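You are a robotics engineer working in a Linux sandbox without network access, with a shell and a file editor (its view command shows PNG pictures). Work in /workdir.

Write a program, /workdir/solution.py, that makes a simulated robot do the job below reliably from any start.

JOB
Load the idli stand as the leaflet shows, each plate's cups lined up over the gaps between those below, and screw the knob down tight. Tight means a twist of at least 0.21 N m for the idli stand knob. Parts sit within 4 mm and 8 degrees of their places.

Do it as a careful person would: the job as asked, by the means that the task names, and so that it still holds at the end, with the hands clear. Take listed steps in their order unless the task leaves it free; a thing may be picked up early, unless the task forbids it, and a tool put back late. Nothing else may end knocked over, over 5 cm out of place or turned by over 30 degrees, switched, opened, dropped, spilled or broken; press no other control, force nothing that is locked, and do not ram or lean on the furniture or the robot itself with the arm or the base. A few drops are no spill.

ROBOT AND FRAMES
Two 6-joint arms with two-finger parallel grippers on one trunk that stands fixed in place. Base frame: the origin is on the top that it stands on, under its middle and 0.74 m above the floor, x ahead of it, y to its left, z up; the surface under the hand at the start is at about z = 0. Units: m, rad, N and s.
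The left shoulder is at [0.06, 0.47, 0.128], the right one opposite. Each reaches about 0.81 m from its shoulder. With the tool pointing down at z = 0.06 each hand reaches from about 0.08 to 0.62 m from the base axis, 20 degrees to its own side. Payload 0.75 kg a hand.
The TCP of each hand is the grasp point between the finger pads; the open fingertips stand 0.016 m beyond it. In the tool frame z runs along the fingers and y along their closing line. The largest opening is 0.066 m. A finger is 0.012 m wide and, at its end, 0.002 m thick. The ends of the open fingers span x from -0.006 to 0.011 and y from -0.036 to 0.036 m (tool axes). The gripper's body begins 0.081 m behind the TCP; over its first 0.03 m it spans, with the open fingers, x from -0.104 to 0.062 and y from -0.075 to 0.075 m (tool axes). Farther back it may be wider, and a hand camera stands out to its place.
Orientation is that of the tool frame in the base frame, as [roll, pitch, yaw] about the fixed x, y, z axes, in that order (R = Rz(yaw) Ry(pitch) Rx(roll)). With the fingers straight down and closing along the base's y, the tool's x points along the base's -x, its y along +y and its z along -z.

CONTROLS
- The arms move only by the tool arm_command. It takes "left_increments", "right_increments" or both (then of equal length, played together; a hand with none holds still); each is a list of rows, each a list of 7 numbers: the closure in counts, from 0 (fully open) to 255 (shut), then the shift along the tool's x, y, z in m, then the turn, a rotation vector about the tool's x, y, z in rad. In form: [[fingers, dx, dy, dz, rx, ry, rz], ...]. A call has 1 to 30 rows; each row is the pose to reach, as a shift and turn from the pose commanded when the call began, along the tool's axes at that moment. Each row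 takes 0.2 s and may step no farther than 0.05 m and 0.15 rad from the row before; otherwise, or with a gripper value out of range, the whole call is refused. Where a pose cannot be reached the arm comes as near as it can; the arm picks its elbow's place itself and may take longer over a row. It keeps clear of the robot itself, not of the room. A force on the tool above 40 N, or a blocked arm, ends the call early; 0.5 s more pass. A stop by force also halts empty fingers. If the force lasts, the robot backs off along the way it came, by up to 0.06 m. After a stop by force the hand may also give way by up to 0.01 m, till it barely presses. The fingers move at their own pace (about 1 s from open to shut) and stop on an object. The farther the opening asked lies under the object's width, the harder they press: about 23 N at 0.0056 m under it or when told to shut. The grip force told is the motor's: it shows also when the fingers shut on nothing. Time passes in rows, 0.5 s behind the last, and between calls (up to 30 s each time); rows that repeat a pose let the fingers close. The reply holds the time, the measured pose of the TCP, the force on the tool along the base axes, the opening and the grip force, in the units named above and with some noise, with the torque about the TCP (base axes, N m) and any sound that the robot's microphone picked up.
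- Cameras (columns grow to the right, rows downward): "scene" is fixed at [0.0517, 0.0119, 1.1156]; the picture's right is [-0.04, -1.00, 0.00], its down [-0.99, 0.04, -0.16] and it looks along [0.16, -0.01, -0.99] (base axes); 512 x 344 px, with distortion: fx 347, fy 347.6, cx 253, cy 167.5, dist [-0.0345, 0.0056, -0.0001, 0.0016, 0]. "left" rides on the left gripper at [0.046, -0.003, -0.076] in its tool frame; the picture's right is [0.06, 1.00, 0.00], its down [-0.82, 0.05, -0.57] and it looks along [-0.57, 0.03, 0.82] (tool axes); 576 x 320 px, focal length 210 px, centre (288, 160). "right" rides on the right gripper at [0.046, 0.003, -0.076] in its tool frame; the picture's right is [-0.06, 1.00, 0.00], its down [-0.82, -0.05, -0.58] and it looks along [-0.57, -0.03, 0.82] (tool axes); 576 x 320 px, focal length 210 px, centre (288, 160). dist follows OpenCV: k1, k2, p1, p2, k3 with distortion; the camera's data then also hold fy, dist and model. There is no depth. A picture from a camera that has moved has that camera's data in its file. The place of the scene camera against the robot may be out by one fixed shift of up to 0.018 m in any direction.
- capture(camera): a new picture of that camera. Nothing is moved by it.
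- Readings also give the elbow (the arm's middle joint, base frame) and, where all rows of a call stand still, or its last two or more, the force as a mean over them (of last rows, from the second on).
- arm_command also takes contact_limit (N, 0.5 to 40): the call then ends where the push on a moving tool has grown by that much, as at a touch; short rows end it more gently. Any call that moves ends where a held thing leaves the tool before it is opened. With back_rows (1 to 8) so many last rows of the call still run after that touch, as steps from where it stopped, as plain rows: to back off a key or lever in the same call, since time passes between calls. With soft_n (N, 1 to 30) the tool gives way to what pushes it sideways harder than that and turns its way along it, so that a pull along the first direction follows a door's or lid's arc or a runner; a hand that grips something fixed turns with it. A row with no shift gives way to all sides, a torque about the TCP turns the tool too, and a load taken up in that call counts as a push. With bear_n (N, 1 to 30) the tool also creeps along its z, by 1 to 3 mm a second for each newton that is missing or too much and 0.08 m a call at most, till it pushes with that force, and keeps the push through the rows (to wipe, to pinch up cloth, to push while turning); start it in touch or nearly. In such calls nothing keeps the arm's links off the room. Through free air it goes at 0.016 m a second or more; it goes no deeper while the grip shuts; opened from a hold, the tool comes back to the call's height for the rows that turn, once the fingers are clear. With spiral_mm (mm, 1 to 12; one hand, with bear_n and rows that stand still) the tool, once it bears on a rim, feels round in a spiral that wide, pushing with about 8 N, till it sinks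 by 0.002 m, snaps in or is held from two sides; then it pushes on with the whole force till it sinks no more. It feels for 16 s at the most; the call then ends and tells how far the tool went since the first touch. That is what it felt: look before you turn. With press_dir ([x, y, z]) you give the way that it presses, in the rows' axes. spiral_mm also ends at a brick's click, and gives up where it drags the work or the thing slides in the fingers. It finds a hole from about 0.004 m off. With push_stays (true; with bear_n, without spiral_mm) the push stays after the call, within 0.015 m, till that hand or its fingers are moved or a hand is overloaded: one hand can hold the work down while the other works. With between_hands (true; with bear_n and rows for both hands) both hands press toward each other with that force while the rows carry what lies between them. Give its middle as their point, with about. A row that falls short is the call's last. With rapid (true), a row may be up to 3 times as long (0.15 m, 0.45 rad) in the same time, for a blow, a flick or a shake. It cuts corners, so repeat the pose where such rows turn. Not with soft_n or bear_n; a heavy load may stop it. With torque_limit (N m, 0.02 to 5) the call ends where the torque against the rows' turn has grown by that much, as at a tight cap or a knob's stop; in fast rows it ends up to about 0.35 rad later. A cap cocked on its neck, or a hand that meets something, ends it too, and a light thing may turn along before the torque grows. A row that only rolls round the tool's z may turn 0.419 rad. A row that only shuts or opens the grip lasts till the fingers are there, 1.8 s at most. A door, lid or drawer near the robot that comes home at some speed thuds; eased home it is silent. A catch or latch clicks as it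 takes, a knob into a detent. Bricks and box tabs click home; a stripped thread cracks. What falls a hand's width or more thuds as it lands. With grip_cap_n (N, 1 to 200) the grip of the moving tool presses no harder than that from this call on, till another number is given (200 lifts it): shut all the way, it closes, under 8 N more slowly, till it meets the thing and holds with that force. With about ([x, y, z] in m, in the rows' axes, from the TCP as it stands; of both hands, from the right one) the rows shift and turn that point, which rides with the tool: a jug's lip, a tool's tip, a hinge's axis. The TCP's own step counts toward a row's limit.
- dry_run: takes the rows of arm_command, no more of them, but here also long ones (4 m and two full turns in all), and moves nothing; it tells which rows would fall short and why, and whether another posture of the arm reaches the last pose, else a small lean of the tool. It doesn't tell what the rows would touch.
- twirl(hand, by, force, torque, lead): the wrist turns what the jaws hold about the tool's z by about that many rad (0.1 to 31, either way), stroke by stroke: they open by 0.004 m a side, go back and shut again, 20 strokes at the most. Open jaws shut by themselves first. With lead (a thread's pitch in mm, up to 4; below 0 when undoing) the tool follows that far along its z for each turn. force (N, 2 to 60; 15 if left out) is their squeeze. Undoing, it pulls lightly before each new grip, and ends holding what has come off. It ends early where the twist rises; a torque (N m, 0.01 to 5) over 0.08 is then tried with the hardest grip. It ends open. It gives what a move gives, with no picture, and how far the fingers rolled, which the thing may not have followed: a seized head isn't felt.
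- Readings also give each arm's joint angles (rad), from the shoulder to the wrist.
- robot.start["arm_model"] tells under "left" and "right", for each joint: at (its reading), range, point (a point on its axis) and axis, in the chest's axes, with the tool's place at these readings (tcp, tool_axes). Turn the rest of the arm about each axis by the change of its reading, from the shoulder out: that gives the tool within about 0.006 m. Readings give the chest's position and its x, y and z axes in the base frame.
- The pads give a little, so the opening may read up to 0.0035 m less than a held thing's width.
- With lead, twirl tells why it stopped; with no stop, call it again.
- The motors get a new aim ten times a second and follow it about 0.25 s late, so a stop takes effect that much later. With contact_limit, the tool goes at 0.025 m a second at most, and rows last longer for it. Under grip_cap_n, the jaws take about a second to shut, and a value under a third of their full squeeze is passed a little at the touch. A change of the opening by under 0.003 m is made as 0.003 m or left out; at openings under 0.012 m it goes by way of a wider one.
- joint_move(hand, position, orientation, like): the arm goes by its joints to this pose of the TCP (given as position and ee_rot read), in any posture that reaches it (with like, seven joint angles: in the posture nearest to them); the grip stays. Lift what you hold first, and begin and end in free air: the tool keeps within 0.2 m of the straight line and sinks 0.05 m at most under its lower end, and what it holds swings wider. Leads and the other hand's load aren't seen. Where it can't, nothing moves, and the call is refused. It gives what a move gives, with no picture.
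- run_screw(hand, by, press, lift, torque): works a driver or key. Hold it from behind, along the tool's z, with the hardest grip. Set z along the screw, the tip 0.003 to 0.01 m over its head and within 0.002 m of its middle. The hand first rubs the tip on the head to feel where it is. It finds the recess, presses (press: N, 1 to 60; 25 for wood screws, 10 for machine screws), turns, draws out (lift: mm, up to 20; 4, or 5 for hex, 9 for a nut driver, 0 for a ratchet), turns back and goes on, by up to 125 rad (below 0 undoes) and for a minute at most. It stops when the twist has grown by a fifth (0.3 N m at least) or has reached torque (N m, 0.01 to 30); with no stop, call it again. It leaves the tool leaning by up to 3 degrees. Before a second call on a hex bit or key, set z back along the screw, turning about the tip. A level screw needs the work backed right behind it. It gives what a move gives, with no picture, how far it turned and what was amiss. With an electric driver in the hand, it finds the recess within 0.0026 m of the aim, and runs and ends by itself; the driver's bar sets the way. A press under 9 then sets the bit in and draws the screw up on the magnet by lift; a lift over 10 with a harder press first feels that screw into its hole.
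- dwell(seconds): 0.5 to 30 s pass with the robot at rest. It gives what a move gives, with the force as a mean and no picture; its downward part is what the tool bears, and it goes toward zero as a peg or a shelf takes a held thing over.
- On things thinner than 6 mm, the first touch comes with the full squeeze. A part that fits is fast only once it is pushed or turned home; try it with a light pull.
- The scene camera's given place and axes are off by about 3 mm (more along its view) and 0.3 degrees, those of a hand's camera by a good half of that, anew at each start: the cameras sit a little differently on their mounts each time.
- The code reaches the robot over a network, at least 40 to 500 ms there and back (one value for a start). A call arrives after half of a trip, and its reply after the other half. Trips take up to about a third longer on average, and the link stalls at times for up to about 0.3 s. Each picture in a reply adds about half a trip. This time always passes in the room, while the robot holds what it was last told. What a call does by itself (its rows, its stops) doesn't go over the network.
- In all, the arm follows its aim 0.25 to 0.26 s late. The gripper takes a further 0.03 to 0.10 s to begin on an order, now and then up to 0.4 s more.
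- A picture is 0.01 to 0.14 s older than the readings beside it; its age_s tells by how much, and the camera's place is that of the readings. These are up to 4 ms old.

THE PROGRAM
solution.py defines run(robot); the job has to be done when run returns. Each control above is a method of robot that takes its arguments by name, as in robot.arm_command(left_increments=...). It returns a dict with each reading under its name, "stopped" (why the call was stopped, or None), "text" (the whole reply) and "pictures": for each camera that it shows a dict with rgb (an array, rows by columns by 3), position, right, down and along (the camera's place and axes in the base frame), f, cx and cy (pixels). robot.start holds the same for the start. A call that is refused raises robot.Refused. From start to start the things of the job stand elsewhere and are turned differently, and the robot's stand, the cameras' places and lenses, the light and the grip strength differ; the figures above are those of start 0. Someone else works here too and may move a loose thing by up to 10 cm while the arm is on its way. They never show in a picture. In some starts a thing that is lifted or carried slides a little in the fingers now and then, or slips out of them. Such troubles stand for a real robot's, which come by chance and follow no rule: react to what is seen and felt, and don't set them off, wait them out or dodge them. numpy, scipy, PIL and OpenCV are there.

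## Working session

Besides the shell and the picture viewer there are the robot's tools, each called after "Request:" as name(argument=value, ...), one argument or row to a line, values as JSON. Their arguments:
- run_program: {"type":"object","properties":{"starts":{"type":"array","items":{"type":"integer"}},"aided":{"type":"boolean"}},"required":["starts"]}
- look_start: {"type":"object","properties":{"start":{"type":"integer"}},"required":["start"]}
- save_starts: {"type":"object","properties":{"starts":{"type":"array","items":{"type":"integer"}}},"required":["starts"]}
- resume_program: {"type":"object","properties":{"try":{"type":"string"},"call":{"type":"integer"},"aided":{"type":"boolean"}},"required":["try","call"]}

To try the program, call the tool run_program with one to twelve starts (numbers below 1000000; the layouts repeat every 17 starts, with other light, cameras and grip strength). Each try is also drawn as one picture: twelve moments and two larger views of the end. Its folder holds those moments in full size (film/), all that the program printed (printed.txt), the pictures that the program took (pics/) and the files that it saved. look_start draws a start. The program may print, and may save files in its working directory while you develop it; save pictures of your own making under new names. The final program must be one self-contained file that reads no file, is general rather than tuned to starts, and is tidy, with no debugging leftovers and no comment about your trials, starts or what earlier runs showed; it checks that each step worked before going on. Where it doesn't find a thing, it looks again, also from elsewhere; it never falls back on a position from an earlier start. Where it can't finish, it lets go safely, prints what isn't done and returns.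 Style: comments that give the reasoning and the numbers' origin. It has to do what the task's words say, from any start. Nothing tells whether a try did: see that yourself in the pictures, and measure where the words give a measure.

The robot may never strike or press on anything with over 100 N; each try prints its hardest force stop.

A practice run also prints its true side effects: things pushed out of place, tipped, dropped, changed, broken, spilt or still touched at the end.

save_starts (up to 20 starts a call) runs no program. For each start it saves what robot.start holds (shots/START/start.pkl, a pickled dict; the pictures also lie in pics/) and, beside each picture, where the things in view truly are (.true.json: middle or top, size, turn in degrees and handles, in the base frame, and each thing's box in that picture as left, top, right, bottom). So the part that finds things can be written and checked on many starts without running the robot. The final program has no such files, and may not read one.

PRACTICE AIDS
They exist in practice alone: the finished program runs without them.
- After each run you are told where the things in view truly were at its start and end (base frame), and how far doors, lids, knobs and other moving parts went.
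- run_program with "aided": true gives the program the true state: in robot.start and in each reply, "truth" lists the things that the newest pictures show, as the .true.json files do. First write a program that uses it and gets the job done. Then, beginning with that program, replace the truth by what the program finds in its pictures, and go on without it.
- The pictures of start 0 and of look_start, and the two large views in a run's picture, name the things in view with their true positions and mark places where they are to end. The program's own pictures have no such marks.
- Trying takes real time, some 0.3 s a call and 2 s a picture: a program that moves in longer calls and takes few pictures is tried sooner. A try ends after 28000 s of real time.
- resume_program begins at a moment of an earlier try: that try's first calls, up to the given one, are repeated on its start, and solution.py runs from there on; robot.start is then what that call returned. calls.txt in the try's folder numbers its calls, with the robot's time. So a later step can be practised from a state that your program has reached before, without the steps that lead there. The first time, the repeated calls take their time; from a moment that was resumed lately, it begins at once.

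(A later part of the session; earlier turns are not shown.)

```bash
cd /workdir && cat src/f_scene.py src/g_job.py
```

```text
# ------------------------------------------------------------- what is where
class Scene:
    """Finds the things with the hand cameras and keeps track of them."""

    # Where a hand looks from: x, y toward its own side, z, heading toward its own side, lean (m, degrees).
    # The second round is for what the first has not shown.
    ROUNDS = ([(0.20, 0.42, 0.30, -20, 0), (0.30, 0.42, 0.30, 0, -20), (0.30, 0.20, 0.30, -20, -20),
               (0.20, 0.20, 0.30, -50, 0), (0.15, 0.20, 0.28, -90, -15), (0.25, 0.25, 0.26, -45, 15)],
              [(0.28, 0.52, 0.25, 20, -20), (0.36, 0.30, 0.25, -10, -20), (0.38, 0.14, 0.25, -70, -5),
               (0.24, 0.14, 0.25, -135, -10), (0.12, 0.14, 0.25, -40, -10), (0.14, 0.28, 0.25, -140, -20),
               (0.28, 0.30, 0.25, -170, -10)])
    REST = (0.22, 0.37, 0.27, -75, 5)     # out of the other hand's way, with the stand in view

    def __init__(self, robot):
        self.world = World({side: Chain(robot.start, side) for side in ("left", "right")})
        self.arms = [Arm(robot, side, self.world) for side in self.world.chains]
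        self.parked = []
        self.stand = None
        self.stack = []          # the parts on the rod, from below
        self.leaflet = None      # distance from the leaflet, on the chart's grid
        self.surveyed = False

    def loose(self, kind=None):
        """The parts on the table, those nearest to the stand first."""
        taken = [self.stand] + self.stack + [arm.held for arm in self.arms]
        things = [thing for thing in self.world.things if thing not in taken and kind in (None, thing.kind)]
        return sorted(things, key=lambda thing: self.world.apart(thing, self.rod) if self.stand else 0)

    def plates(self):
        return [thing for thing in self.stack if thing.kind == "plate"]

    @property
    def rod(self):
        return self.world.place(self.stand) * [1, 1, 0]

    @property
    def marker(self):
        """What shows best where the stand is: its top plate, or else its own disc."""
        return ([self.stand] + self.plates())[-1]

    def showing(self):
        """The stand and what no plate covers on it."""
        if not self.stand or any(arm.held is self.stand for arm in self.arms):
            return []
        return [self.stand] + self.stack[self.stack.index(self.marker) if self.plates() else 0:]

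    def room(self, level=None, without=()):
        loose = [thing for thing in self.loose() if thing not in without]
        return Room(self.world, self.leaflet, loose, None if level is None else self.stand, level)

    def view(self, arm):
        view = arm.look()
        from_world = inverse(self.world.camera(view))
        view.blinds += [(from_world @ self.world.pose(plate) @ frame(UP * SHEET), RADIUS["plate"] + 2 * MM)
                        for plate in self.plates()]
        return view

    def look(self, arm):
        """Takes a picture and learns from it. Returns it and the things that it confirms."""
        view = self.view(arm)
        seen, missed = self.world.observe(view, self.loose() + self.showing())
        for thing in seen + missed:
            thing.misses = 0 if thing in seen else thing.misses + 1
        return view, seen

    def confirm(self, arm, thing):
        # A second picture, in case the grain spoilt the first.
        if not any(thing in self.look(arm)[1] for _ in range(2)):
            raise Mishap(f"the {thing.kind} is not where it was seen")

    def watch_stand(self, arm):
        """Has the resting hand make sure that the stand has stayed; a held plate hides it from `arm`."""
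        other, = (other for other in self.arms if other is not arm)
        trial = copy.copy(self.world)     # from that far off it can tell a move, but not refine the place
        trial.cov = trial.cov.copy()
        trial.loosen([self.marker], [4 * MM, 4 * MM, 0, 0.05])
        _, missed = trial.observe(self.view(other), [self.marker])
        if missed or trial.apart(self.marker, self.world.place(self.marker)) > 6 * MM:
            raise Mishap("the stand is not where it was seen")

    def go_to_outlook(self, arm, outlook):
        x, y, z, heading, lean = outlook
        sign = np.sign(arm.chain.shoulder[1])
        arm.opening = Arm.FULL_OPENING
        arm.move(frame([x, sign * y, z], attitude(sign * heading * DEG, lean * DEG)), polar=True)

    def hand_over(self, arm=None):
        """Gives the table to this arm: any other goes to its rest."""
        for other in self.arms:
            if other is not arm and other not in self.parked:
                other.rise()
                self.go_to_outlook(other, self.REST)
        self.parked = [other for other in self.arms if other is not arm]

    def lacking(self):
        return [kind for kind in RADIUS if len(self.world.all(kind)) < max(ORDER.count(kind), 1)]

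    def survey(self):
        """Forgets the loose parts and finds them afresh."""
        world, views, sightings = self.world, [], 0
        world.things = [thing for thing in world.things if thing not in self.loose()]
        self.hand_over()
        for outlooks in self.ROUNDS:
            for arm in self.arms:
                self.hand_over(arm)
                for outlook in outlooks:
                    self.go_to_outlook(arm, outlook)
                    view, seen = self.look(arm)
                    views.append(view)
                    sightings += self.marker in seen
                    # Plates are found at once: they calibrate the arm for the pictures to come.
                    self.find("plate", views[-1:])
            if self.stand and (sightings < 3 or self.marker.misses > 1):
                self.find_stand_again(views)
            for kind in ("plate", "stand", "knob", "collar", "spacer"):
                self.find(kind, views)
            if not self.lacking():
                break
        if not self.stand:
            raise Mishap("the stand was not found")
        if self.leaflet is None:
            self.leaflet = leaflet_distance(world, views)
        self.surveyed = True

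    def find(self, kind, views):
        world = self.world
        if kind not in self.lacking():
            return
        score, yaw = likeness(world, views, kind, 0.0)
        for thing in world.things:
            score[Chart.within(world.place(thing), 0.8 * (RADIUS[thing.kind] + RADIUS[kind]))] = 0
        while kind in self.lacking() and score.max() > LIKELY:
            cell = score.argmax()
            score[Chart.within(Chart.place(cell), 1.6 * RADIUS[kind])] = 0
            spread = [0.02, 0.02, 0.1 * MM, 0.08] if kind == "plate" else [3 * MM, 3 * MM, 0.1 * MM, 0.0]
            thing = world.add(kind, [*Chart.place(cell), yaw.flat[cell]], spread)
            if not sum(len(world.observe(view, [thing])[0]) for view in views):
                world.things.remove(thing)
            elif kind == "stand":
                self.stand = thing

    def find_stand_again(self, views):
        world, marker = self.world, self.marker
        score, yaw = likeness(world, views, marker.kind, world.place(marker)[2])
        score[~Chart.within(self.rod, 0.13)] = 0     # nobody moves it by more than 10 cm
        cell = score.argmax()
        if score.max() < LIKELY:
            raise Mishap("the stand was not found again")
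        self.stand_moved(Chart.place(cell) - self.rod, yaw.flat[cell] - world.yaw(marker))
        for view in views:
            view.blinds = []
            world.observe(view, [marker])

    def stand_moved(self, shift, turned=0.0):
        for thing in [self.stand] + self.stack:
            self.world.mean[thing.index:thing.index + 4] += [*shift[:2], 0, turned]
        self.world.loosen([self.stand] + self.stack, [3 * MM, 3 * MM, 0, 0.05])


# ------------------------------------------------------------------ the job
class Job(Scene):
    ROOMY, FAIR, NARROW = 0.7, 0.5, 0.3     # grades of merit
    # Farther than this from the shoulder, an upright hand over the rod has the arm nearly straight.
    KNOB_REACH = 0.505
    # Offsets tried if a bore misses the rod. The chamfers take up 2.3 mm, so these leave no gap.
    SEARCH = [np.zeros(3), *(2.5 * MM * unit(np.arange(6) * 60 * DEG)), *(5 * MM * unit(np.arange(10) * 36 * DEG))]

    def __init__(self, robot):
        super().__init__(robot)
        self.tight = False

    # ---- choosing
    def gap_yaw(self, level):
        """The yaw that puts a plate's cups over the gaps below. The lowest plate is set square to the robot."""
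        return self.world.yaw(self.stack[level - 2]) + QUARTER / 2 if level > 1 else 0.0

    def best_seat(self, arm, level, grip):
        """Merit and axes of the best way to hold a part on its seat, given its pose in the tool frame."""
        room, kind = self.room(), ORDER[level]
        yaws = self.gap_yaw(level) + np.arange(4) * QUARTER if kind == "plate" else np.arange(24) * 15 * DEG
        seats = [frame(self.rod + UP * SEATS[level], turn(UP * yaw)) for yaw in yaws]
        return max(((room.merit(arm.chain, seat @ inverse(grip), kind), seat[:3, :3]) for seat in seats),
                   key=lambda option: option[0])

    def best_way(self, thing, pose, room, leans=(LEAN,), arms=None, level=None):
        """The best way to put a hand round a thing at `pose`; with `level`, such that it can go on to that seat."""
        ways = []
        for arm in arms or self.arms:
            for lean in leans:
                onward = 1.0 if level is None else None
                for k in range(48):
                    # A plate's hub is narrowest 22.5 degrees from the cups. Held otherwise, it may turn in the fingers.
                    heading = yaw_of(pose) + (k + 3) * 7.5 * DEG
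                    tool = grasp(thing.kind, pose[:3, 3], heading, lean)
                    merit = room.merit(arm.chain, tool, thing.kind)
                    if merit > 0:
                        if onward is None or thing.kind == "plate" and level is not None:
                            onward = self.best_seat(arm, level, inverse(tool) @ pose)[0]
                        merit = 0.9 * min(merit, onward) + 0.1 * min(max(merit, onward), 2 * min(merit, onward))
                        merit *= 0.6 if thing.kind == "plate" and k % 6 else 1.0
                    ways.append(Way(merit, arm, heading, lean))
        return max(ways, key=lambda way: way.merit)

    def turns(self):
        """The loose parts with their levels, in order. Those nearest to the stand go first, while there is room."""
        waiting = {kind: self.loose(kind) for kind in ORDER}
        return [(waiting[kind].pop(0), level) for level, kind in enumerate(ORDER)
                if level >= len(self.stack) and waiting[kind]]

    def way_to_seat(self, thing, level, pose=None):
        """The best way to take a part when its turn has come."""
        room = self.room(level, [thing] + [other for other, earlier in self.turns() if earlier < level])
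        pose = self.world.pose(thing) if pose is None else pose
        return self.best_way(thing, pose, room, [LEAN * (thing.kind != "knob")], level=level)

    def free_spot(self, thing, level, arm, lean):
        """The nearest free spot where this hand can leave the thing, and from where it can be taken in its turn."""
        room, place = self.room(len(self.stack), [thing]), self.world.place(thing)
        spots = np.array([[x, y, 0] for x in np.arange(0.09, 0.43, 0.03) for y in np.arange(-0.36, 0.37, 0.03)])
        spots = spots[(room.free_radius(spots) > RADIUS[thing.kind] + 0.025)
                      & (np.linalg.norm(spots - self.rod, axis=1) > 0.19)]
        for spot in spots[np.argsort(np.linalg.norm(spots - place, axis=1))]:
            way = self.best_way(thing, frame(spot), room, [lean], [arm])
            if way.merit > self.ROOMY and self.way_to_seat(thing, level, frame(spot)).merit > self.FAIR:
                return spot, way.heading
        return None

    def knob_reach(self, places):
        return np.min([np.linalg.norm((places - arm.chain.shoulder)[..., :2], axis=-1) for arm in self.arms], axis=0)

    def spot_for_stand(self):
        """Where the stand had best be for screwing the knob on: within 36 mm of its place, unless that won't do."""
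        shifts = np.arange(0, 0.14, 4 * MM)[:, None, None] * unit(np.arange(36) * 10 * DEG)
        spots = self.rod + shifts.reshape(-1, 3)
        moved, reach = np.linalg.norm(spots - self.rod, axis=1), self.knob_reach(spots) - self.KNOB_REACH
        cost = np.maximum(reach, 0) + 10 * np.maximum(reach - 0.018, 0) + 0.1 * moved + 2 * np.maximum(moved - 0.036, 0)
        blocked = self.room().free_radius(spots) < RADIUS["plate" if self.plates() else "stand"] + 8 * MM
        for thing in self.loose():
            # A plate on the stand must not reach far over one on the table, and the hand needs room at a small part.
            apart = np.linalg.norm(spots - self.world.place(thing), axis=1)
            blocked |= apart < 0.16 * (thing.kind == "plate")
            cost += 0.4 * np.maximum(0.11 - apart, 0)
        return spots[np.argmin(cost + (blocked & (moved > 0)))]

    # ---- handling
    def take(self, thing, way):
        world, arm, kind = self.world, way.arm, thing.kind

        def above(rise):
            return grasp(kind, world.place(thing) + UP * rise, way.heading, way.lean)

        self.hand_over(arm)
        arm.opening = Arm.FULL_OPENING
        arm.move(aloft(above(0)), polar=True)
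        arm.move(above(0.045))
        self.confirm(arm, thing)
        arm.opening = GRIP_WIDTH[kind] + PLAY
        arm.settle(above(0.022), 2 * MM, 3 * MM)
        arm.step(above(0.012))
        self.confirm(arm, thing)
        arm.step(above(0.006))
        arm.step(above(0.0025))
        if not arm.settle(above(0), 1.2 * MM):
            raise Mishap(f"the fingers did not get round the {kind}")
        arm.fingers(0.0)
        if not arm.fits(kind):
            raise Mishap(f"the fingers did not close on the {kind}")
        arm.held, arm.grip = thing, inverse(arm.camera) @ world.pose(thing)

    def lift(self, arm):
        tool = shifted(arm.tool, UP * 0.012)
        arm.step(tool)
        # It must rise clear of the plates on the stand.
        away = (arm.part[:3, 3] - self.rod) * [1, 1, 0]
        need = (RADIUS["plate"] + RADIUS[arm.held.kind] + 0.025) * bool(self.plates())
        tool = shifted(tool, away * max(need / np.linalg.norm(away) - 1, 0) + UP * 0.02)
        arm.move(tool)
        self.check_grip(arm)
        arm.rise()

    def check_grip(self, arm):
        """Makes sure that the part is still held, and finds how it lies in the fingers now."""
        if not arm.fits(arm.held.kind):
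            raise Mishap(f"the {arm.held.kind} is no longer in the fingers")
        view, _ = self.look(arm)
        arm.grip = refit(view, arm.held, arm.grip, inverse(arm.camera) @ arm.tool)

    def let_go(self, arm):
        """Opens the fingers and raises them just over the thing."""
        kind, arm.held = arm.held.kind, None
        arm.fingers(GRIP_WIDTH[kind] + PLAY)
        arm.move(shifted(arm.tool, UP * 0.025))
        arm.fingers(Arm.FULL_OPENING)

    def lower(self, arm, spot, heading):
        """Stands the held thing on the table, level however it lies in the fingers."""
        def at(height):
            turned = heading - heading_of(arm.holding(frame()))
            return arm.holding(frame(spot + UP * height, turn(UP * turned)))

        if arm.held is not self.stand:
            arm.move(aloft(at(0)), polar=True)
            arm.move(at(0.03))
            self.check_grip(arm)
            arm.step(at(0.015))
        for height in (8 * MM, 3 * MM):
            arm.step(at(height))
        arm.settle(at(0), 3 * MM, tries=3)

    def set_down(self, arm, spot, heading):
        thing = arm.held
        self.lower(arm, spot, heading)
        self.world.put(thing, [*arm.part[:2, 3], 0, yaw_of(arm.part)], [2 * MM, 2 * MM, 0.1 * MM, 0.05])
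        self.let_go(arm)
        self.confirm(arm, thing)
        arm.rise()

    def move_aside(self, thing, level, least):
        """Takes a small part to where the hand will get at it, by a way with more merit than `least`, if any."""
        room, pose = self.room(len(self.stack), [thing]), self.world.pose(thing)
        ways = [self.best_way(thing, pose, room, [LEAN, FAR_LEAN], [arm]) for arm in self.arms]
        for way in sorted(ways, key=lambda way: -way.merit):
            goal = way.merit > least and self.free_spot(thing, level, way.arm, way.lean)
            if goal:
                self.take(thing, way)
                self.lift(way.arm)
                self.set_down(way.arm, *goal)
                return True
        return False

    def shift_stand(self, spot):
        way = self.best_way(self.stand, frame(self.rod), self.room())
        arm = way.arm
        self.take(self.stand, way)
        arm.step(shifted(arm.tool, UP * 8 * MM))
        self.lower(arm, spot, way.heading)
        self.stand_moved(arm.part[:3, 3] - self.rod)
        self.let_go(arm)
        self.inspect(arm, self.marker)

    def inspect(self, arm, thing):
        """From a hand that is over the stand: looks, backs off and looks again. The thing must show."""
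        seen = self.look(arm)[1]
        arm.rise()
        arm.move(drawn_back(arm.tool, 0.08))
        if thing not in seen + self.look(arm)[1]:
            raise Mishap(f"the {thing.kind} is not seen on the stand")

    def sink(self, arm, poses):
        """Goes down through the poses. Tells whether the hand got to the last."""
        for pose in poses:
            for _ in range(3):
                arm.step(pose)
                if (arm.tool - pose)[2, 3] < 1.5 * MM:
                    break
            else:
                return False
        return True

    def thread(self, arm):
        """Brings the held part's bore onto the rod. Returns the tool pose that holds it there, by its height."""
        level, kind = len(self.stack), arm.held.kind
        merit, axes = self.best_seat(arm, level, inverse(arm.tool) @ arm.part)
        if merit <= 0:
            raise Mishap(f"the {kind} has slid too far in the fingers")
        over = HEIGHT["stand"] - HUB_FROM * (kind == "plate")     # where the bore meets the rod's tip
        aside = self.SEARCH[0]

        def at(height):
            return arm.holding(frame(self.rod + aside + UP * height, axes))

        arm.move(drawn_back(aloft(at(over + 16 * MM)), 0.11), polar=True)
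        self.check_grip(arm)
        self.watch_stand(arm)
        arm.move(aloft(at(over + 16 * MM)))
        arm.step(at(over + 14 * MM))
        for aside in self.SEARCH:
            self.check_grip(arm)
            arm.step(at(over + 9 * MM))
            arm.step(at(over + 5 * MM))
            self.check_grip(arm)
            arm.settle(at(over + 3 * MM), along=1.5 * MM)
            # The knob's thread begins 5 mm up its bore.
            if self.sink(arm, [at(over - depth * MM) for depth in ((0, 2, 4) if kind == "knob" else (0, 3, 7))]):
                arm.held.mounted = True
                return at
            arm.move(at(over + 12 * MM))
        raise Mishap(f"the {kind} did not find the rod")

    def seat(self, arm, at):
        """Guides a threaded part down to its seat and leaves it there."""
        thing, level = arm.held, len(self.stack)
        # At the lowest seat the hand's housing would meet the rod's tip, so that spacer drops the last bit.
        housing = carry(at(SEATS[level]), HOUSING)
        end = SEATS[level] + max(HEIGHT["stand"] - housing[:, 2].min(), 0.5 * MM)
        heights = np.arange(arm.part[2, 3] - 8 * MM, end + 7 * MM, -14 * MM)
        if not self.sink(arm, [at(height) for height in (*heights, end + 4 * MM)]):
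            raise Mishap(f"the {thing.kind} did not go down the rod")
        self.check_grip(arm)
        if not self.sink(arm, [at(end + 2 * MM), at(end)]):
            raise Mishap(f"the {thing.kind} did not reach its seat")
        self.stacked(thing, yaw_of(arm.part))
        self.let_go(arm)
        self.inspect(arm, thing)

    def stacked(self, thing, yaw):
        height = SEATS[len(self.stack)]
        self.world.loosen([self.stand] + self.stack, [1.5 * MM, 1.5 * MM, 0, 0.01])
        self.world.put(thing, [*self.rod[:2], height, yaw], [0.4 * MM, 0.4 * MM, 0.7 * MM, 0.04], self.stand)
        ([self.stand] + self.stack)[-1].covered = self.stand.covered = height + HEIGHT[thing.kind]
        self.stack.append(thing)
        thing.mounted = True

    def sight_rod(self, way, level):
        """Looks at the stand from the posture in which the hand will come with a plate that hides it."""
        arm = way.arm
        self.hand_over(arm)
        heading = np.arctan2(*(self.rod - arm.chain.shoulder)[1::-1])
        arm.move(drawn_back(aloft(grasp("spacer", self.rod, heading, LEAN)), 0.08), polar=True)
        self.confirm(arm, self.marker)

    def screw(self, arm):
        raise SystemExit

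    # ---- the whole
    def advance(self):
        """Does the next thing that needs doing."""
        level = len(self.stack)
        if not self.surveyed or any(thing.misses > 2 for thing in self.loose()):
            return self.survey()
        if level < 9 and self.knob_reach(self.rod) > self.KNOB_REACH + 0.012:
            spot = self.spot_for_stand()
            if np.linalg.norm(spot - self.rod) > 8 * MM:
                return self.shift_stand(spot)
        for thing, its_level in self.turns():
            merit = 1 if thing.kind == "plate" else self.way_to_seat(thing, its_level).merit
            if merit < self.FAIR and self.move_aside(thing, its_level, max(merit + 0.2, 0)):
                return
        options = [(self.way_to_seat(thing, level), thing) for thing in self.loose(ORDER[level])]
        if not options:
            raise Mishap(f"no {ORDER[level]} was found")
        way, thing = max(options, key=lambda option: min(option[0].merit, self.NARROW))
        if way.merit <= 0:
            raise Mishap(f"no {thing.kind} can be reached")
        if thing.kind == "plate":
            self.sight_rod(way, level)
        self.take(thing, way)
        self.lift(way.arm)
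        at = self.thread(way.arm)
        if thing.kind == "knob":
            self.screw(way.arm)
        else:
            self.seat(way.arm, at)

    def work(self):
        while not self.tight:
            self.advance()
```

```bash
cd /workdir && cat dev/wrap.py dev/build.sh dev/ed.py dev/ov.py dev/tr.py; ls runs | tail -30; tail -30 runs/015_start9/trace.txt
```

```text
# ======================================================================== development wrapper
import pickle, time, traceback, os
np.set_printoptions(precision=2, suppress=True, linewidth=220)
KIND={'idli stand':'stand','plate spacer':'spacer','filled idli plate':'plate','locking collar':'collar','idli stand knob':'knob'}
LOG=open('trace.txt','w'); REC=[]; ST={'n':0,'pic':0,'t':0,'truth':[],'mis':[]}
def L(*a): print(f"[{ST['n']} {ST['t']:.0f}]",*a,file=LOG,flush=True)
class Proxy:
    def __init__(s,r): s.r=r; s.start=r.start; s.Refused=r.Refused; REC.append(('start',{},r.start))
    def __getattr__(s,name):
        def call(**kw):
            ST['n']+=1
            try: out=getattr(s.r,name)(**kw)
            except s.r.Refused as e:
                L('REFUSED',name,e); REC.append((name,kw,str(e))); raise
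            ST['t']=out.get('time',ST['t'])
            if out.get('truth'): ST['truth']=out['truth']
            o=dict(out)
            if o.get('pictures'): o['pictures']={c:{**p,'rgb':cv2.imencode('.png',p['rgb'])[1]} for c,p in o['pictures'].items()}
            REC.append((name,kw,o))
            extra=[l for l in out.get('text','').split('\n') if not l.startswith(('left','right','chest','time','stops so far'))]
            if name!='capture' and any(extra): L('TEXT',name,extra)
            return out
        return call
def hook(cls,name,after=None,before=None):
    f=getattr(cls,name)
    def g(*a,**k):
        if before: before(*a,**k)
        r=f(*a,**k)
        if after: after(r,*a,**k)
        return r
    setattr(cls,name,g)
def F(arm): return np.array(arm.reply[arm.side+'_contact_force'])
def TR(kind,near=None):
    T=[t for t in ST['truth'] if KIND.get(t['name'])==kind]
    if not T: return ''
    t=min(T,key=lambda t:np.linalg.norm(np.array(t['centre'])-near)) if near is not None else T[0]
    return f"<{kind} {t['centre'][:2]} z{t['foot_top_z'][0]} y{t['yaw']} t{t['tilt']}>"
def HT(arm): return TR(arm.held.kind,arm.part[:3,3]+UP*HEIGHT[arm.held.kind]/2) if arm.held else ''
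def _step(r,arm,tool): t=arm.tool; L('  step',arm.side[0],'z %.1f'%(tool[2,3]*1e3),'miss',(t-tool)[:3,3]*1e3,turn_vector(t[:3,:3]@tool[:3,:3].T)/DEG,'F',F(arm),'w %.1f'%(arm.width*1e3),HT(arm))
hook(Arm,'step',_step)
hook(Arm,'move',lambda r,arm,*t,**k: L(' move',arm.side[0],t[-1][:3,3]*1e3,'miss',(arm.tool-t[-1])[:3,3]*1e3,'q',arm.chain.joints(arm.read),HT(arm)))
hook(Arm,'fingers',lambda r,arm,o: L(' fingers',arm.side[0],'%.3f'%o,'w %.1f'%(arm.width*1e3),'f',arm.reply[arm.side+'_finger_force']))
def overlay(view,rgb,cs,label,sc=1.5):
    im=cv2.resize(rgb[:,:,::-1],None,fx=sc,fy=sc,interpolation=cv2.INTER_CUBIC)
    for c,col in cs:
        if len(c.rows):
            for u in c.lay(np.zeros(6))[0]: cv2.circle(im,tuple(int(x) for x in np.round(((u+.5)*sc-.5)*8)),5,col,-1,cv2.LINE_AA,3)
    im=np.ascontiguousarray(im[::-1,::-1]); cv2.putText(im,label,(5,18),0,.6,(0,255,255),2); return im
_vi=View.__init__
def _view(s,picture,*a,**k): _vi(s,picture,*a,**k); s.rgb=picture['rgb']; s.n=ST['n']; ST['view']=s
View.__init__=_view
os.makedirs('ov',exist_ok=True)
_obs=World.observe
def obs(W,view,things):
    job=ST['job']; t0=W.true(view.side,view.read,view.load)[0]; P0=[W.place(t) for t in things]
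    seen,miss=_obs(W,view,things)
    if not hasattr(view,'ov'):
        t1=W.true(view.side,view.read,view.load)[0]; cam=W.camera(view)
        def nm(t):
            c=Contour(view,t,inverse(cam)@W.pose(t))
            if len(c.rows): align([c],np.eye(6)*1e-12)
            d=np.linalg.norm(W.place(t)-P0[things.index(t)])*1e3
            return t.kind[:2]+'*'*t.mounted+'%.0f'%(c.support*100)+('(%.1f)'%d if d>0.7 else '')
        L(' look' if W is job.world else ' watch',view.side[0],'dtool',(t1-t0)[:3,3]*1e3,'seen',' '.join(map(nm,seen)),'missed',' '.join(map(nm,miss)))
        view.ov=[(Contour(view,t,inverse(cam)@W.pose(t)),(0,255,0) if t in seen else (0,0,255)) for t in seen+miss]
        cv2.imwrite(f'ov/{view.n:04d}.jpg',overlay(view,view.rgb,view.ov,f'{view.n} {view.side} L{len(job.stack)}'))
    return seen,miss
World.observe=obs
_cg=Job.check_grip
def cg(job,arm,*a,**k):
    g0=arm.grip; n0=ST['n']
    try: return _cg(job,arm,*a,**k)
    finally:
        if arm.held and ST['n']>n0:
            view=ST['view']; c=Contour(view,arm.held,arm.grip); d=inverse(g0)@arm.grip
            align([c],np.eye(6)*1e-12); inh=inverse(arm.tool)@arm.camera@arm.grip
            L(' grip',arm.held.kind,'d',d[:3,3]*1e3,turn_vector(d[:3,:3])/DEG,'support %.2f n %d'%(c.support,len(c.rows)),'in tool',inh[:3,3]*1e3,'axis',inh[:3,2],'w %.1f'%(arm.width*1e3),'tilt %.1f'%(np.arccos(min(arm.part[2,2],1))/DEG),HT(arm))
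            cv2.imwrite(f'ov/{view.n:04d}.jpg',overlay(view,view.rgb,getattr(view,'ov',[])+[(c,(255,0,255))],f'{view.n} {arm.side} L{len(job.stack)} grip'))
Job.check_grip=cg
def state(job):
    W=job.world
    L('STATE',' | '.join(f"{t.kind}{'*'*(t in job.stack)} {(W.place(t)*1e3).round(1)} {W.yaw(t)/DEG%90:.1f}" for t in W.things))
    if ST['truth']: L('TRUTH',' | '.join(f"{KIND[t['name']]} {t['centre'][:2]} {t['foot_top_z'][0]} y{t['yaw']%90} t{t['tilt']}" for t in ST['truth'] if t['name'] in KIND))
def save(job,tag):
    rs=[a.robot for a in job.arms]
    for a in job.arms: a.robot=None; a.reply={k:v for k,v in a.reply.items() if k!='pictures'}
    pickle.dump(({k:v for k,v in job.__dict__.items() if k not in('world','arms','parked','stand','stack')},
        {k:v for k,v in job.world.__dict__.items() if k not in('chains','things')},{s:c.__dict__ for s,c in job.world.chains.items()},[t.__dict__ for t in job.world.things],
        [{**{k:v for k,v in a.__dict__.items() if k not in('world','chain','held')},'held':job.world.things.index(a.held) if a.held else None} for a in job.arms],
        [job.arms.index(a) for a in job.parked],job.world.things.index(job.stand) if job.stand else None,[job.world.things.index(t) for t in job.stack]),open(f'state_{ST["n"]:04d}_{tag}.pkl','wb'))
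    for a,r in zip(job.arms,rs): a.robot=r
def restore(robot,blob):
    J,Wd,C,T,A,P,S,K=pickle.loads(blob)
    def mk(cls,d): o=cls.__new__(cls); o.__dict__.update(d); return o
    W=mk(World,Wd); W.chains={s:mk(Chain,d) for s,d in C.items()}; W.things=[mk(Thing,{**Thing(d['kind'],0).__dict__,**d}) for d in T]
    job=mk(Job,J); job.world=W; job.arms=[mk(Arm,{**d,'robot':robot,'world':W,'chain':W.chains[d['side']],'held':None if d['held'] is None else W.things[d['held']]}) for d in A]
    job.parked=[job.arms[k] for k in P]; job.stand=None if S is None else W.things[S]; job.stack=[W.things[k] for k in K]; ST['job']=job
    return job
hook(Scene,'__init__',None,lambda job,r: ST.update(job=job))
for n in ('survey','seat','shift_stand','set_down'): hook(Job,n,lambda r,job,*a,**k: state(job),lambda job,*a,n=n,**k: L(n.upper(),len(job.stack),*([a[0]*1e3] if n=='shift_stand' else [a[1]*1e3] if n=='set_down' else [])))
hook(Job,'thread',None,lambda job,*a: L('THREAD',len(job.stack)))
hook(Job,'screw',lambda r,job,*a,**k: state(job),lambda job,*a: (L('SCREW'),save(job,'screw')))
hook(Job,'advance',None,lambda job,*a: save(job,'advance') if len(job.stack) in(9,) else None)
hook(Job,'take',None,lambda job,thing,way,*a,**k: L('TAKE',len(job.stack),way.arm.side,thing.kind,job.world.place(thing)*1e3,'heading %.0f lean %.0f merit %.2f'%(wrap(way.heading)/DEG,way.lean/DEG,way.merit)))
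hook(Mishap,'__init__',lambda r,s,*a: (L('MISHAP',*a),ST['mis'].append(f"{ST['n']}:{a[0][:60]}")))
_run=globals().get('run') or (lambda robot: Job(robot).work())
def run(robot):
    t0=time.time()
    try: _run(Proxy(robot))
    except SystemExit: pass
    except Exception: L(traceback.format_exc()); print(traceback.format_exc()[-300:])
    L('END real %.0f cpu %.0f'%(time.time()-t0,time.process_time())); pickle.dump(REC,open('rec.pkl','wb'))
    print('calls',ST['n'],'t',ST['t'],'level',len(ST['job'].stack))
#!/bin/bash
# build.sh [extra files...]: dev build; build.sh final: clean build
cd /workdir
if [ "$1" = final ]; then cat src/[0a-y]_*.py > solution.py; else cat src/[0a-y]_*.py "$@" dev/wrap.py > solution.py; fi
python -m py_compile solution.py && wc -l solution.py
def sub(name,a,b):
    import glob
    path=glob.glob(f'/workdir/src/{name}*')[0]
    s=open(path).read(); assert s.count(a)==1,(path,s.count(a),a); open(path,'w').write(s.replace(a,b))
def between(name,a,b,new):
    import glob
    path=glob.glob(f'/workdir/src/{name}*')[0]
    s=open(path).read(); i=s.index(a); j=s.index(b,i) if b else len(s); open(path,'w').write(s[:i]+new+s[j:])
import sys,glob,cv2,numpy as np
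# ov.py RUN ncols n1 n2 lo-hi ...
run=glob.glob(f'/workdir/runs/{sys.argv[1]}*')[0]; nc=int(sys.argv[2]); W=set()
for a in sys.argv[3:]:
    p=list(map(int,a.split('-'))); W|=set(range(p[0],p[-1]+1))
fs=[f for f in sorted(glob.glob(f'{run}/ov/*.jpg')) if int(f[-8:-4]) in W]
ims=[cv2.imread(f) for f in fs]; sc=min(1,1600/nc/ims[0].shape[1])
ims=[cv2.resize(i,None,fx=sc,fy=sc,interpolation=cv2.INTER_AREA) for i in ims]
while len(ims)%nc: ims.append(ims[0]*0)
cv2.imwrite('/workdir/v/a.png',np.vstack([np.hstack(ims[i:i+nc]) for i in range(0,len(ims),nc)])); print(len(fs))
import pickle,sys
R=pickle.load(open(f'/workdir/runs/{sys.argv[1]}/rec.pkl','rb'))
lo,hi=int(sys.argv[2]),int(sys.argv[3])
for n in range(lo,hi+1):
    name,kw,o=R[n]
    if isinstance(o,str): print(n,name,o); continue
    T=[t for t in o.get('truth',[]) if abs(t['centre'][0]-float(sys.argv[4]))<.02 and abs(t['centre'][1]-float(sys.argv[5]))<.02]
    print(n,name,' | '.join(f"{t['name'].split()[-1]} {t['centre']} y{t['yaw']} t{t['tilt']}" for t in T))
002_start1
003_start0
004_start0
005_start0
006_start0
006_start12
006_start9
007_start16
008_start16
009_start16
010_start16
011_start16
012_start16
013_start16
014_start16
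015_start2
015_start5
015_start7
015_start9
[33 82] Traceback (most recent call last):
  File "solution.py", line 1409, in run
    try: _run(Proxy(robot))
         ~~~~^^^^^^^^^^^^^^
  File "solution.py", line 1406, in <lambda>
    _run=globals().get('run') or (lambda robot: Job(robot).work())
                                                ~~~~~~~~~~~~~~~^^
  File "solution.py", line 1298, in work
    self.advance()
    ~~~~~~~~~~~~^^
  File "solution.py", line 1328, in g
    r=f(*a,**k)
  File "solution.py", line 1275, in advance
    return self.shift_stand(spot)
           ~~~~~~~~~~~~~~~~^^^^^^
  File "solution.py", line 1328, in g
    r=f(*a,**k)
  File "solution.py", line 1175, in shift_stand
    self.take(self.stand, way)
    ~~~~~~~~~^^^^^^^^^^^^^^^^^
  File "solution.py", line 1328, in g
    r=f(*a,**k)
  File "solution.py", line 1097, in take
    self.confirm(arm, thing)
    ~~~~~~~~~~~~^^^^^^^^^^^^
  File "solution.py", line 910, in confirm
    raise Mishap(f"the {thing.kind} is not where it was seen")
<run_path>.Mishap: the stand is not where it was seen

[33 82] END real 39 cpu 6
```

```bash
cd /workdir && grep -v "^ \|Traceback" runs/015_start9/trace.txt | tail -12 | cut -c1-400; ls runs/015_start9/ov | tail -3;  python dev/ov.py 015_start9 2 32 33
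```

```text
[29 71] STATE plate [401.3 229.8  -0. ] 8.5 | plate [253.2 410.5   0. ] 26.7 | plate [ 343.8 -165.4   -0. ] 73.6 | plate [ 371.2 -409.6    0. ] 64.4 | stand [373.   28.1   0. ] 0.0 | knob [193.9   5.1   0. ] 0.0 | collar [242.5  68.8   0. ] 0.0 | spacer [196.4 -61.8  -0. ] 0.0 | spacer [ 87.8 128.7   0. ] 0.0 | spacer [238.  115.1   0. ] 0.0 | spacer [194.7  65.3  -0. ] 0.0
[29 71] TRUTH stand [0.37, 0.023] 0.0 y15.0 t0 | spacer [0.087, 0.125] 0.0 y74.0 t0 | plate [0.4, 0.225] 0.0 y8.0 t0 | spacer [0.193, 0.061] 0.0 y72.0 t0 | plate [0.34, -0.17] 0.0 y73.0 t0 | spacer [0.237, 0.11] 0.0 y52.0 t0 | plate [0.253, 0.405] 0.0 y26.0 t0 | spacer [0.194, -0.066] 0.0 y87.0 t0 | plate [0.366, -0.413] 0.0 y64.0 t0 | collar [0.241, 0.064] 0.0 y70.0 t0 | knob [0.192, 0.001] 0.0 y
[29 71] SHIFT_STAND 0 [355.03  59.28   0.  ]
[29 71] TAKE 0 right stand [373.03  28.1    0.02] heading 60 lean 32 merit 1.00
[30 80]  move r [371.97  26.27 225.  ] miss [-0.27 -0.14 -2.48] q [ 1.01  0.63  0.88 -0.02  1.1  -0.03] 
[31 82]  move r [371.97  26.27 205.06] miss [-0.03  0.98 -0.39] q [ 1.01  0.63  0.94 -0.01  1.03 -0.04] 
[32 82]  look r dtool [ 1.48 -0.42 -0.09] seen pl88 missed 
[33 82]  look r dtool [ 0.08 -0.   -0.01] seen pl86 missed 
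[33 82] MISHAP the stand is not where it was seen
<run_path>.Mishap: the stand is not where it was seen

[33 82] END real 39 cpu 6
0029.jpg
0032.jpg
0033.jpg
2
```

View /workdir/v/a.png

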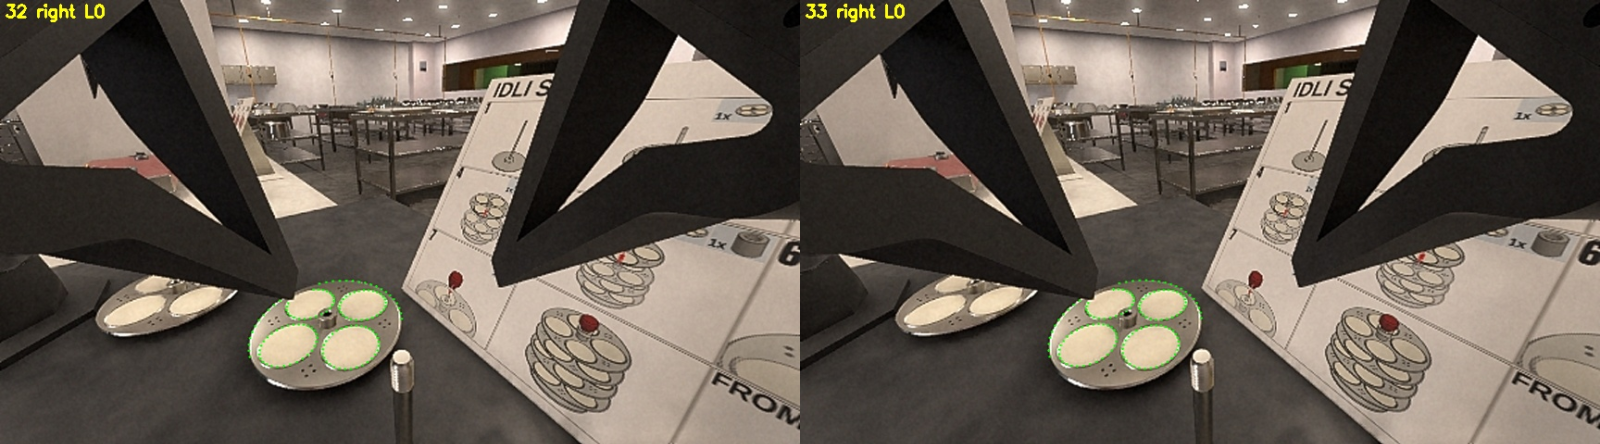

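```bash
cd /workdir && grep -v "   step\|  move\|fingers" runs/015_start5/trace.txt | cut -c1-230 | sed -n 14,110p
```

```text
[29 63] STATE plate [184.4 310.4   0. ] 85.6 | plate [354.4 273.6  -0. ] 82.3 | plate [ 338.3 -151.2   -0. ] 76.6 | plate [ 233.4 -319.2    0. ] 87.6 | stand [245.1  37.2   0. ] 0.0 | knob [138.3 -15.2   0. ] 0.0 | collar [118.1 1
[29 63] TRUTH stand [0.248, 0.034] 0.0 y87.0 t0 | spacer [0.37, 0.045] 0.0 y19.0 t0 | plate [0.358, 0.27] 0.0 y82.0 t0 | spacer [0.144, 0.05] 0.0 y41.0 t0 | plate [0.34, -0.154] 0.0 y76.0 t0 | spacer [0.405, 0.12] 0.0 y46.0 t0 | p
[29 63] TAKE 0 left knob [138.28 -15.22   0.01] heading -97 lean 32 merit 0.54
[34 83]  look l dtool [ 0.06 -0.06  0.42] seen kn62 sp67 pl87 missed 
[37 86]  look l dtool [-0.01 -0.27 -0.26] seen kn45 missed 
[47 98]  look l dtool [0. 0. 0.] seen  missed sp44
[47 98]  grip knob d [-0.94  0.37 -0.29] [-0.12  0.08 -0.  ] support 0.59 n 34 in tool [ 8.62  0.09 17.59] axis [-0.53 -0.   -0.85] w 29.1 tilt 0.2 <knob [0.138, -0.017] z0.028 y-75.0 t0>
[48 101] SET_DOWN 0 [ 90. 210.   0.]
[51 109]  look l dtool [ 0.01 -0.64  0.16] seen pl66 missed 
[51 109]  grip knob d [-0.75  0.42 -0.19] [-0.26  0.02 -0.  ] support 0.70 n 33 in tool [ 9.06 -1.03 17.66] axis [-0.53 -0.   -0.85] w 29.1 tilt 0.9 <knob [0.092, 0.206] z0.032 y-7.0 t1>
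[59 120]  look l dtool [ 0.98  0.23 -0.38] seen co100 kn68(1.1) st92 missed 
[60 124] STATE plate [184.8 310.4   0. ] 85.6 | plate [354.7 273.4  -0. ] 82.3 | plate [ 338.4 -151.3   -0. ] 76.6 | plate [ 233.4 -319.3    0. ] 87.6 | stand [245.3  37.1   0. ] 0.0 | knob [ 89.6 210.4   0. ] 67.4 | collar [118.2
[60 124] TRUTH stand [0.248, 0.034] 0.0 y87.0 t0 | spacer [0.37, 0.045] 0.0 y19.0 t0 | plate [0.358, 0.27] 0.0 y82.0 t0 | spacer [0.144, 0.05] 0.0 y41.0 t0 | plate [0.34, -0.154] 0.0 y76.0 t0 | spacer [0.405, 0.12] 0.0 y46.0 t0 | 
[60 124] TAKE 0 left spacer [141.04  52.83  -0.01] heading -105 lean 32 merit 0.65
[63 132]  look l dtool [0.01 0.08 0.05] seen sp70 sp40 missed 
[66 135]  look l dtool [0.1  0.11 0.09] seen sp85 missed 
[77 148]  look l dtool [0. 0. 0.] seen  missed 
[77 148]  grip spacer d [-0.65  1.35 -0.93] [ 0.08 -0.13 -0.  ] support 0.75 n 56 in tool [10.12 -1.53 19.08] axis [-0.53  0.   -0.85] w 17.6 tilt 0.6 <spacer [0.144, 0.052] z0.032 y-138.0 t1>
[78 152] THREAD 0
[80 157]  look l dtool [-0.11  0.23  0.09] seen sp100 sp100 pl93 pl80 sp90 pl91 st98 missed 
[80 157]  grip spacer d [0.15 0.34 0.02] [ 0.43 -0.43 -0.  ] support 0.72 n 57 in tool [10.33 -1.3  18.91] axis [-0.54 -0.   -0.84] w 17.6 tilt 0.3 <spacer [0.152, 0.091] z0.205 y-64.0 t0>
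[81 157]  watch r dtool [-0.18 -0.02 -0.03] seen st92(0.8) missed 
[84 161]  look l dtool [0.13 0.14 0.01] seen sp100 sp100 pl88 pl87 st65 missed 
[84 161]  grip spacer d [-0.09 -0.04 -0.15] [ 0.39 -0.11  0.  ] support 0.75 n 56 in tool [10.3  -1.34 19.06] axis [-0.54 -0.   -0.84] w 17.6 tilt 0.6 <spacer [0.245, 0.034] z0.177 y-63.0 t1>
[87 164]  look l dtool [ 0.06  0.11 -0.11] seen sp100 sp100 pl88 pl89 st55 missed 
[87 164]  grip spacer d [0.03 0.06 0.07] [-0.04  0.11  0.  ] support 0.74 n 57 in tool [10.29 -1.27 18.93] axis [-0.54 -0.   -0.84] w 17.6 tilt 0.1 <spacer [0.247, 0.033] z0.168 y-63.0 t1>
[91 169] SEAT 0
[102 182]  look l dtool [ 0.01  0.03 -0.09] seen st95 missed 
[102 182]  grip spacer d [0.16 0.47 0.47] [-0.06  0.04  0.  ] support 0.77 n 47 in tool [10.5  -1.23 18.25] axis [-0.54 -0.   -0.84] w 17.6 tilt 0.1 <spacer [0.247, 0.034] z0.03 y-63.0 t1>
[108 190]  look l dtool [ 0.01 -0.01 -0.03] seen st84 sp*83 missed 
[111 195]  look l dtool [0.03 0.05 0.1 ] seen sp100 sp100 pl92 pl73 sp100 pl94 st91 missed 
[111 195] STATE plate [184.8 310.6   0. ] 85.5 | plate [354.6 273.8  -0. ] 82.3 | plate [ 338.2 -151.3   -0. ] 76.6 | plate [ 233.3 -318.9   -0. ] 87.6 | stand [245.5  36.1   0.1] 90.0 | knob [ 89.6 210.6   0. ] 67.4 | collar [118
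[111 195] TRUTH stand [0.248, 0.034] 0.0 y87.0 t0 | spacer [0.37, 0.045] 0.0 y19.0 t0 | plate [0.358, 0.27] 0.0 y82.0 t0 | spacer [0.248, 0.034] 0.012 y29.0 t0 | plate [0.34, -0.154] 0.0 y76.0 t0 | spacer [0.405, 0.12] 0.0 y46.0 t
[114 207]  look r dtool [ 0.27  0.2  -0.01] seen sp100 co100 sp100 kn88 pl86 pl96 st95 missed 
[114 207] TAKE 1 right plate [ 338.25 -151.28   -0.01] heading 9 lean 32 merit 0.97
[117 215]  look r dtool [ 0.45  0.65 -0.49] seen sp100 pl74 missed 
[120 218]  look r dtool [-0.1  -0.12 -0.13] seen pl77 missed 
[127 226]  look r dtool [0. 0. 0.] seen  missed 
[127 226]  grip plate d [-1.2  -0.18 -0.24] [ 0.07 -0.01  0.51] support 0.82 n 159 in tool [16.7  -0.91 29.39] axis [-0.54 -0.   -0.84] w 19.2 tilt 0.5 <plate [0.339, -0.156] z0.028 y-103.0 t0>
[128 229] THREAD 1
[131 237]  look r dtool [0. 0. 0.] seen  missed 
[131 237]  grip plate d [-0.07  0.1  -0.01] [-0.1   0.01  0.02] support 0.76 n 159 in tool [16.81 -0.93 29.34] axis [-0.53 -0.   -0.85] w 19.2 tilt 0.4 <plate [0.289, -0.07] z0.189 y0.0 t0>
[132 237]  watch l dtool [-0.06 -0.02 -0.03] seen st92 missed 
[135 241]  look r dtool [0. 0. 0.] seen  missed 
[135 241]  grip plate d [-0.02 -0.   -0.03] [-0.01  0.   -0.01] support 0.79 n 159 in tool [16.83 -0.95 29.36] axis [-0.53 -0.   -0.85] w 19.2 tilt 0.5 <plate [0.247, 0.031] z0.161 y0.0 t0>
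[138 244]  look r dtool [0. 0. 0.] seen  missed 
[138 244]  grip plate d [-0.02  0.03 -0.  ] [0.05 0.02 0.01] support 0.79 n 159 in tool [16.86 -0.95 29.34] axis [-0.53 -0.   -0.84] w 19.2 tilt 0.1 <plate [0.246, 0.032] z0.155 y0.0 t0>
[142 249] SEAT 1
[153 262]  look r dtool [-0.18  0.07  0.79] seen pl54 missed 
[153 262]  grip plate d [ 0.01 -0.03 -0.12] [ 0.18  0.07 -0.07] support 0.71 n 152 in tool [16.83 -0.92 29.44] axis [-0.54 -0.   -0.84] w 19.2 tilt 0.3 <plate [0.247, 0.033] z0.022 y0.0 t0>
[159 269]  look r dtool [-0.37  0.35  0.77] seen co100 sp100 kn81 pl70 st53(0.8) pl*67(1.1) missed 
[162 274]  look r dtool [-0.1  -0.17  0.1 ] seen co100 sp100 kn88 pl98 pl89 st90 pl*77 missed 
[162 274] STATE plate [184.7 310.8   0. ] 85.5 | plate [354.7 273.9  -0. ] 82.3 | plate* [244.2  35.3  16.8] 89.7 | plate [ 233.3 -318.9   -0. ] 87.6 | stand [244.7  35.4   0.1] 0.0 | knob [ 89.5 210.8   0. ] 67.4 | collar [118.2 
[162 274] TRUTH stand [0.247, 0.032] 0.0 y87.0 t0 | spacer [0.37, 0.045] 0.0 y19.0 t0 | plate [0.358, 0.27] 0.0 y82.0 t0 | spacer [0.247, 0.032] 0.012 y29.0 t0 | plate [0.247, 0.032] 0.017 y89.0 t0 | spacer [0.405, 0.12] 0.0 y46.0
[162 274] TAKE 2 left spacer [366.37  48.37  -0.02] heading -135 lean 32 merit 0.65
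[166 289]  look l dtool [-0.21 -0.21 -0.31] seen sp71 pl*86 missed 
[169 292]  look l dtool [-0.01 -0.02  0.09] seen sp83 missed 
[176 300]  look l dtool [0. 0. 0.] seen  missed 
[176 300]  grip spacer d [-0.33  2.83 -0.86] [ 0.42  0.   -0.  ] support 0.91 n 55 in tool [10.39 -1.21 16.51] axis [-0.54  0.01 -0.84] w 16.6 tilt 1.2 <spacer [0.367, 0.048] z0.025 y-159.0 t1>
[177 304] THREAD 2
[179 310]  look l dtool [-0.    0.05 -0.07] seen sp100 sp90 pl100 pl*86 missed 
[179 310]  grip spacer d [ 0.22 -0.11 -0.19] [ 0.17 -0.76 -0.  ] support 0.72 n 54 in tool [10.56 -0.96 16.59] axis [-0.55  0.   -0.84] w 16.6 tilt 0.5 <spacer [0.169, 0.111] z0.208 y-69.0 t0>
[180 310]  watch r dtool [-0.01  0.01  0.01] seen pl*92(1.7) missed 
[183 314]  look l dtool [-0.03 -0.04  0.04] seen sp80 pl87 st73 missed 
[183 314]  grip spacer d [ 0.08 -0.05 -0.02] [-0.16 -0.31 -0.  ] support 0.78 n 54 in tool [10.58 -0.9  16.61] axis [-0.55 -0.01 -0.84] w 16.6 tilt 0.1 <spacer [0.246, 0.031] z0.177 y-69.0 t1>
[186 317]  look l dtool [-0.01 -0.    0.  ] seen sp100 sp100 pl89 st78 missed 
[186 317]  grip spacer d [ 0.04  0.08 -0.01] [ 0.25 -0.2  -0.  ] support 0.72 n 54 in tool [10.65 -0.93 16.58] axis [-0.55 -0.   -0.83] w 16.6 tilt 0.2 <spacer [0.247, 0.032] z0.168 y-69.0 t1>
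[190 322] SEAT 2
[200 334]  look l dtool [-0.04  0.02  0.13] seen sp92 st50 pl*69 missed 
[200 334]  grip spacer d [0.17 0.33 0.21] [-0.72  0.63 -0.  ] support 0.80 n 45 in tool [10.83 -1.03 16.27] axis [-0.54 -0.01 -0.84] w 16.6 tilt 0.9 <spacer [0.247, 0.032] z0.05 y-69.0 t1>
[206 342]  look l dtool [-0.    0.02  0.05] seen sp100 st59 pl*69 sp*87(0.9) missed 
[209 347]  look l dtool [ 0.    0.01 -0.01] seen sp100 sp100 st86 pl*87 missed 
[209 347] STATE plate [184.7 310.8   0. ] 85.5 | plate [354.7 273.9  -0. ] 82.3 | plate* [244.1  34.2  17.2] 89.4 | plate [ 233.2 -318.8   -0.1] 87.6 | stand [244.7  34.4   0.1] 89.8 | knob [ 89.4 210.8   0. ] 67.4 | collar [118.2
[209 347] TRUTH stand [0.247, 0.032] 0.0 y87.0 t0 | spacer [0.247, 0.032] 0.044 y21.0 t0 | plate [0.358, 0.27] 0.0 y82.0 t0 | spacer [0.247, 0.032] 0.012 y29.0 t0 | plate [0.247, 0.032] 0.017 y89.0 t0 | spacer [0.405, 0.12] 0.0 y4
[211 350]  look l dtool [0.02 0.   0.03] seen pl95 st82 pl*93 missed 
[211 350] TAKE 3 left plate [354.65 273.96  -0.01] heading -75 lean 32 merit 0.97
[214 357]  look l dtool [0.09 0.03 0.01] seen sp77 pl88 missed 
[218 361]  look l dtool [0.12 0.02 0.03] seen sp79 pl82 missed 
[225 370]  look l dtool [0. 0. 0.] seen  missed 
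[225 370]  grip plate d [ 0.97  1.37 -0.56] [-0.04  0.24 -0.25] support 0.83 n 164 in tool [17.   -1.08 29.8 ] axis [-0.52  0.   -0.85] w 19.2 tilt 0.1 <plate [0.357, 0.271] z0.032 y-98.0 t0>
[226 373] THREAD 3
[228 378]  look l dtool [-0.02 -0.01 -0.  ] seen pl96 missed 
[228 378]  grip plate d [ 0.01  0.26 -0.1 ] [-0.13 -0.57  0.54] support 0.70 n 165 in tool [17.14 -1.32 29.83] axis [-0.53 -0.01 -0.85] w 19.2 tilt 0.8 <plate [0.144, 0.075] z0.188 y-46.0 t1>
[229 378]  watch r dtool [-0.02 -0.01  0.02] seen pl*87(2.8) missed 
[232 382]  look l dtool [ 0.02 -0.05 -0.16] seen pl92 missed 
[232 382]  grip plate d [ 0.02  0.01 -0.03] [ 0.09  0.05 -0.04] support 0.72 n 166 in tool [17.18 -1.32 29.83] axis [-0.53 -0.   -0.85] w 19.2 tilt 0.3 <plate [0.246, 0.032] z0.162 y-46.0 t0>
[235 385]  look l dtool [-0.01  0.01 -0.01] seen pl91 missed 
[235 385]  grip plate d [-0.06 -0.01 -0.02] [-0.05  0.05  0.04] support 0.69 n 165 in tool [17.14 -1.33 29.88] axis [-0.53 -0.   -0.85] w 19.2 tilt 0.0 <plate [0.246, 0.032] z0.154 y-46.0 t0>
[240 391] SEAT 3
[248 400]  look l dtool [ 0.04 -0.22 -0.17] seen st73 missed 
[248 400]  grip plate d [ 0.02 -0.01  0.03] [ 0.01 -0.14 -0.02] support 0.67 n 156 in tool [17.17 -1.3  29.79] axis [-0.53 -0.01 -0.85] w 19.2 tilt 0.3 <plate [0.247, 0.032] z0.055 y-46.0 t0>
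[254 408]  look l dtool [ 0.01  0.02 -0.02] seen st66 pl*66 missed 
[257 413]  look l dtool [0.03 0.   0.01] seen sp100 pl89 st82 pl*70 missed 
[257 413] STATE plate [184.7 310.8   0. ] 85.5 | plate* [244.3  34.2  49.3] 44.0 | plate* [244.   34.4  17.2] 89.5 | plate [ 233.2 -318.8   -0.1] 87.6 | stand [244.6  34.6   0.1] 89.9 | knob [ 89.4 210.8   0. ] 67.4 | collar [118.
[257 413] TRUTH stand [0.247, 0.032] 0.0 y87.0 t0 | spacer [0.247, 0.031] 0.044 y21.0 t0 | plate [0.247, 0.032] 0.049 y44.0 t0 | spacer [0.247, 0.032] 0.012 y29.0 t0 | plate [0.247, 0.032] 0.017 y89.0 t0 | spacer [0.405, 0.12] 0.0
[257 413] TAKE 4 left spacer [401.52 123.92  -0.06] heading -75 lean 32 merit 0.98
[260 420]  look l dtool [-0.   -0.    0.01] seen sp80 missed 
```

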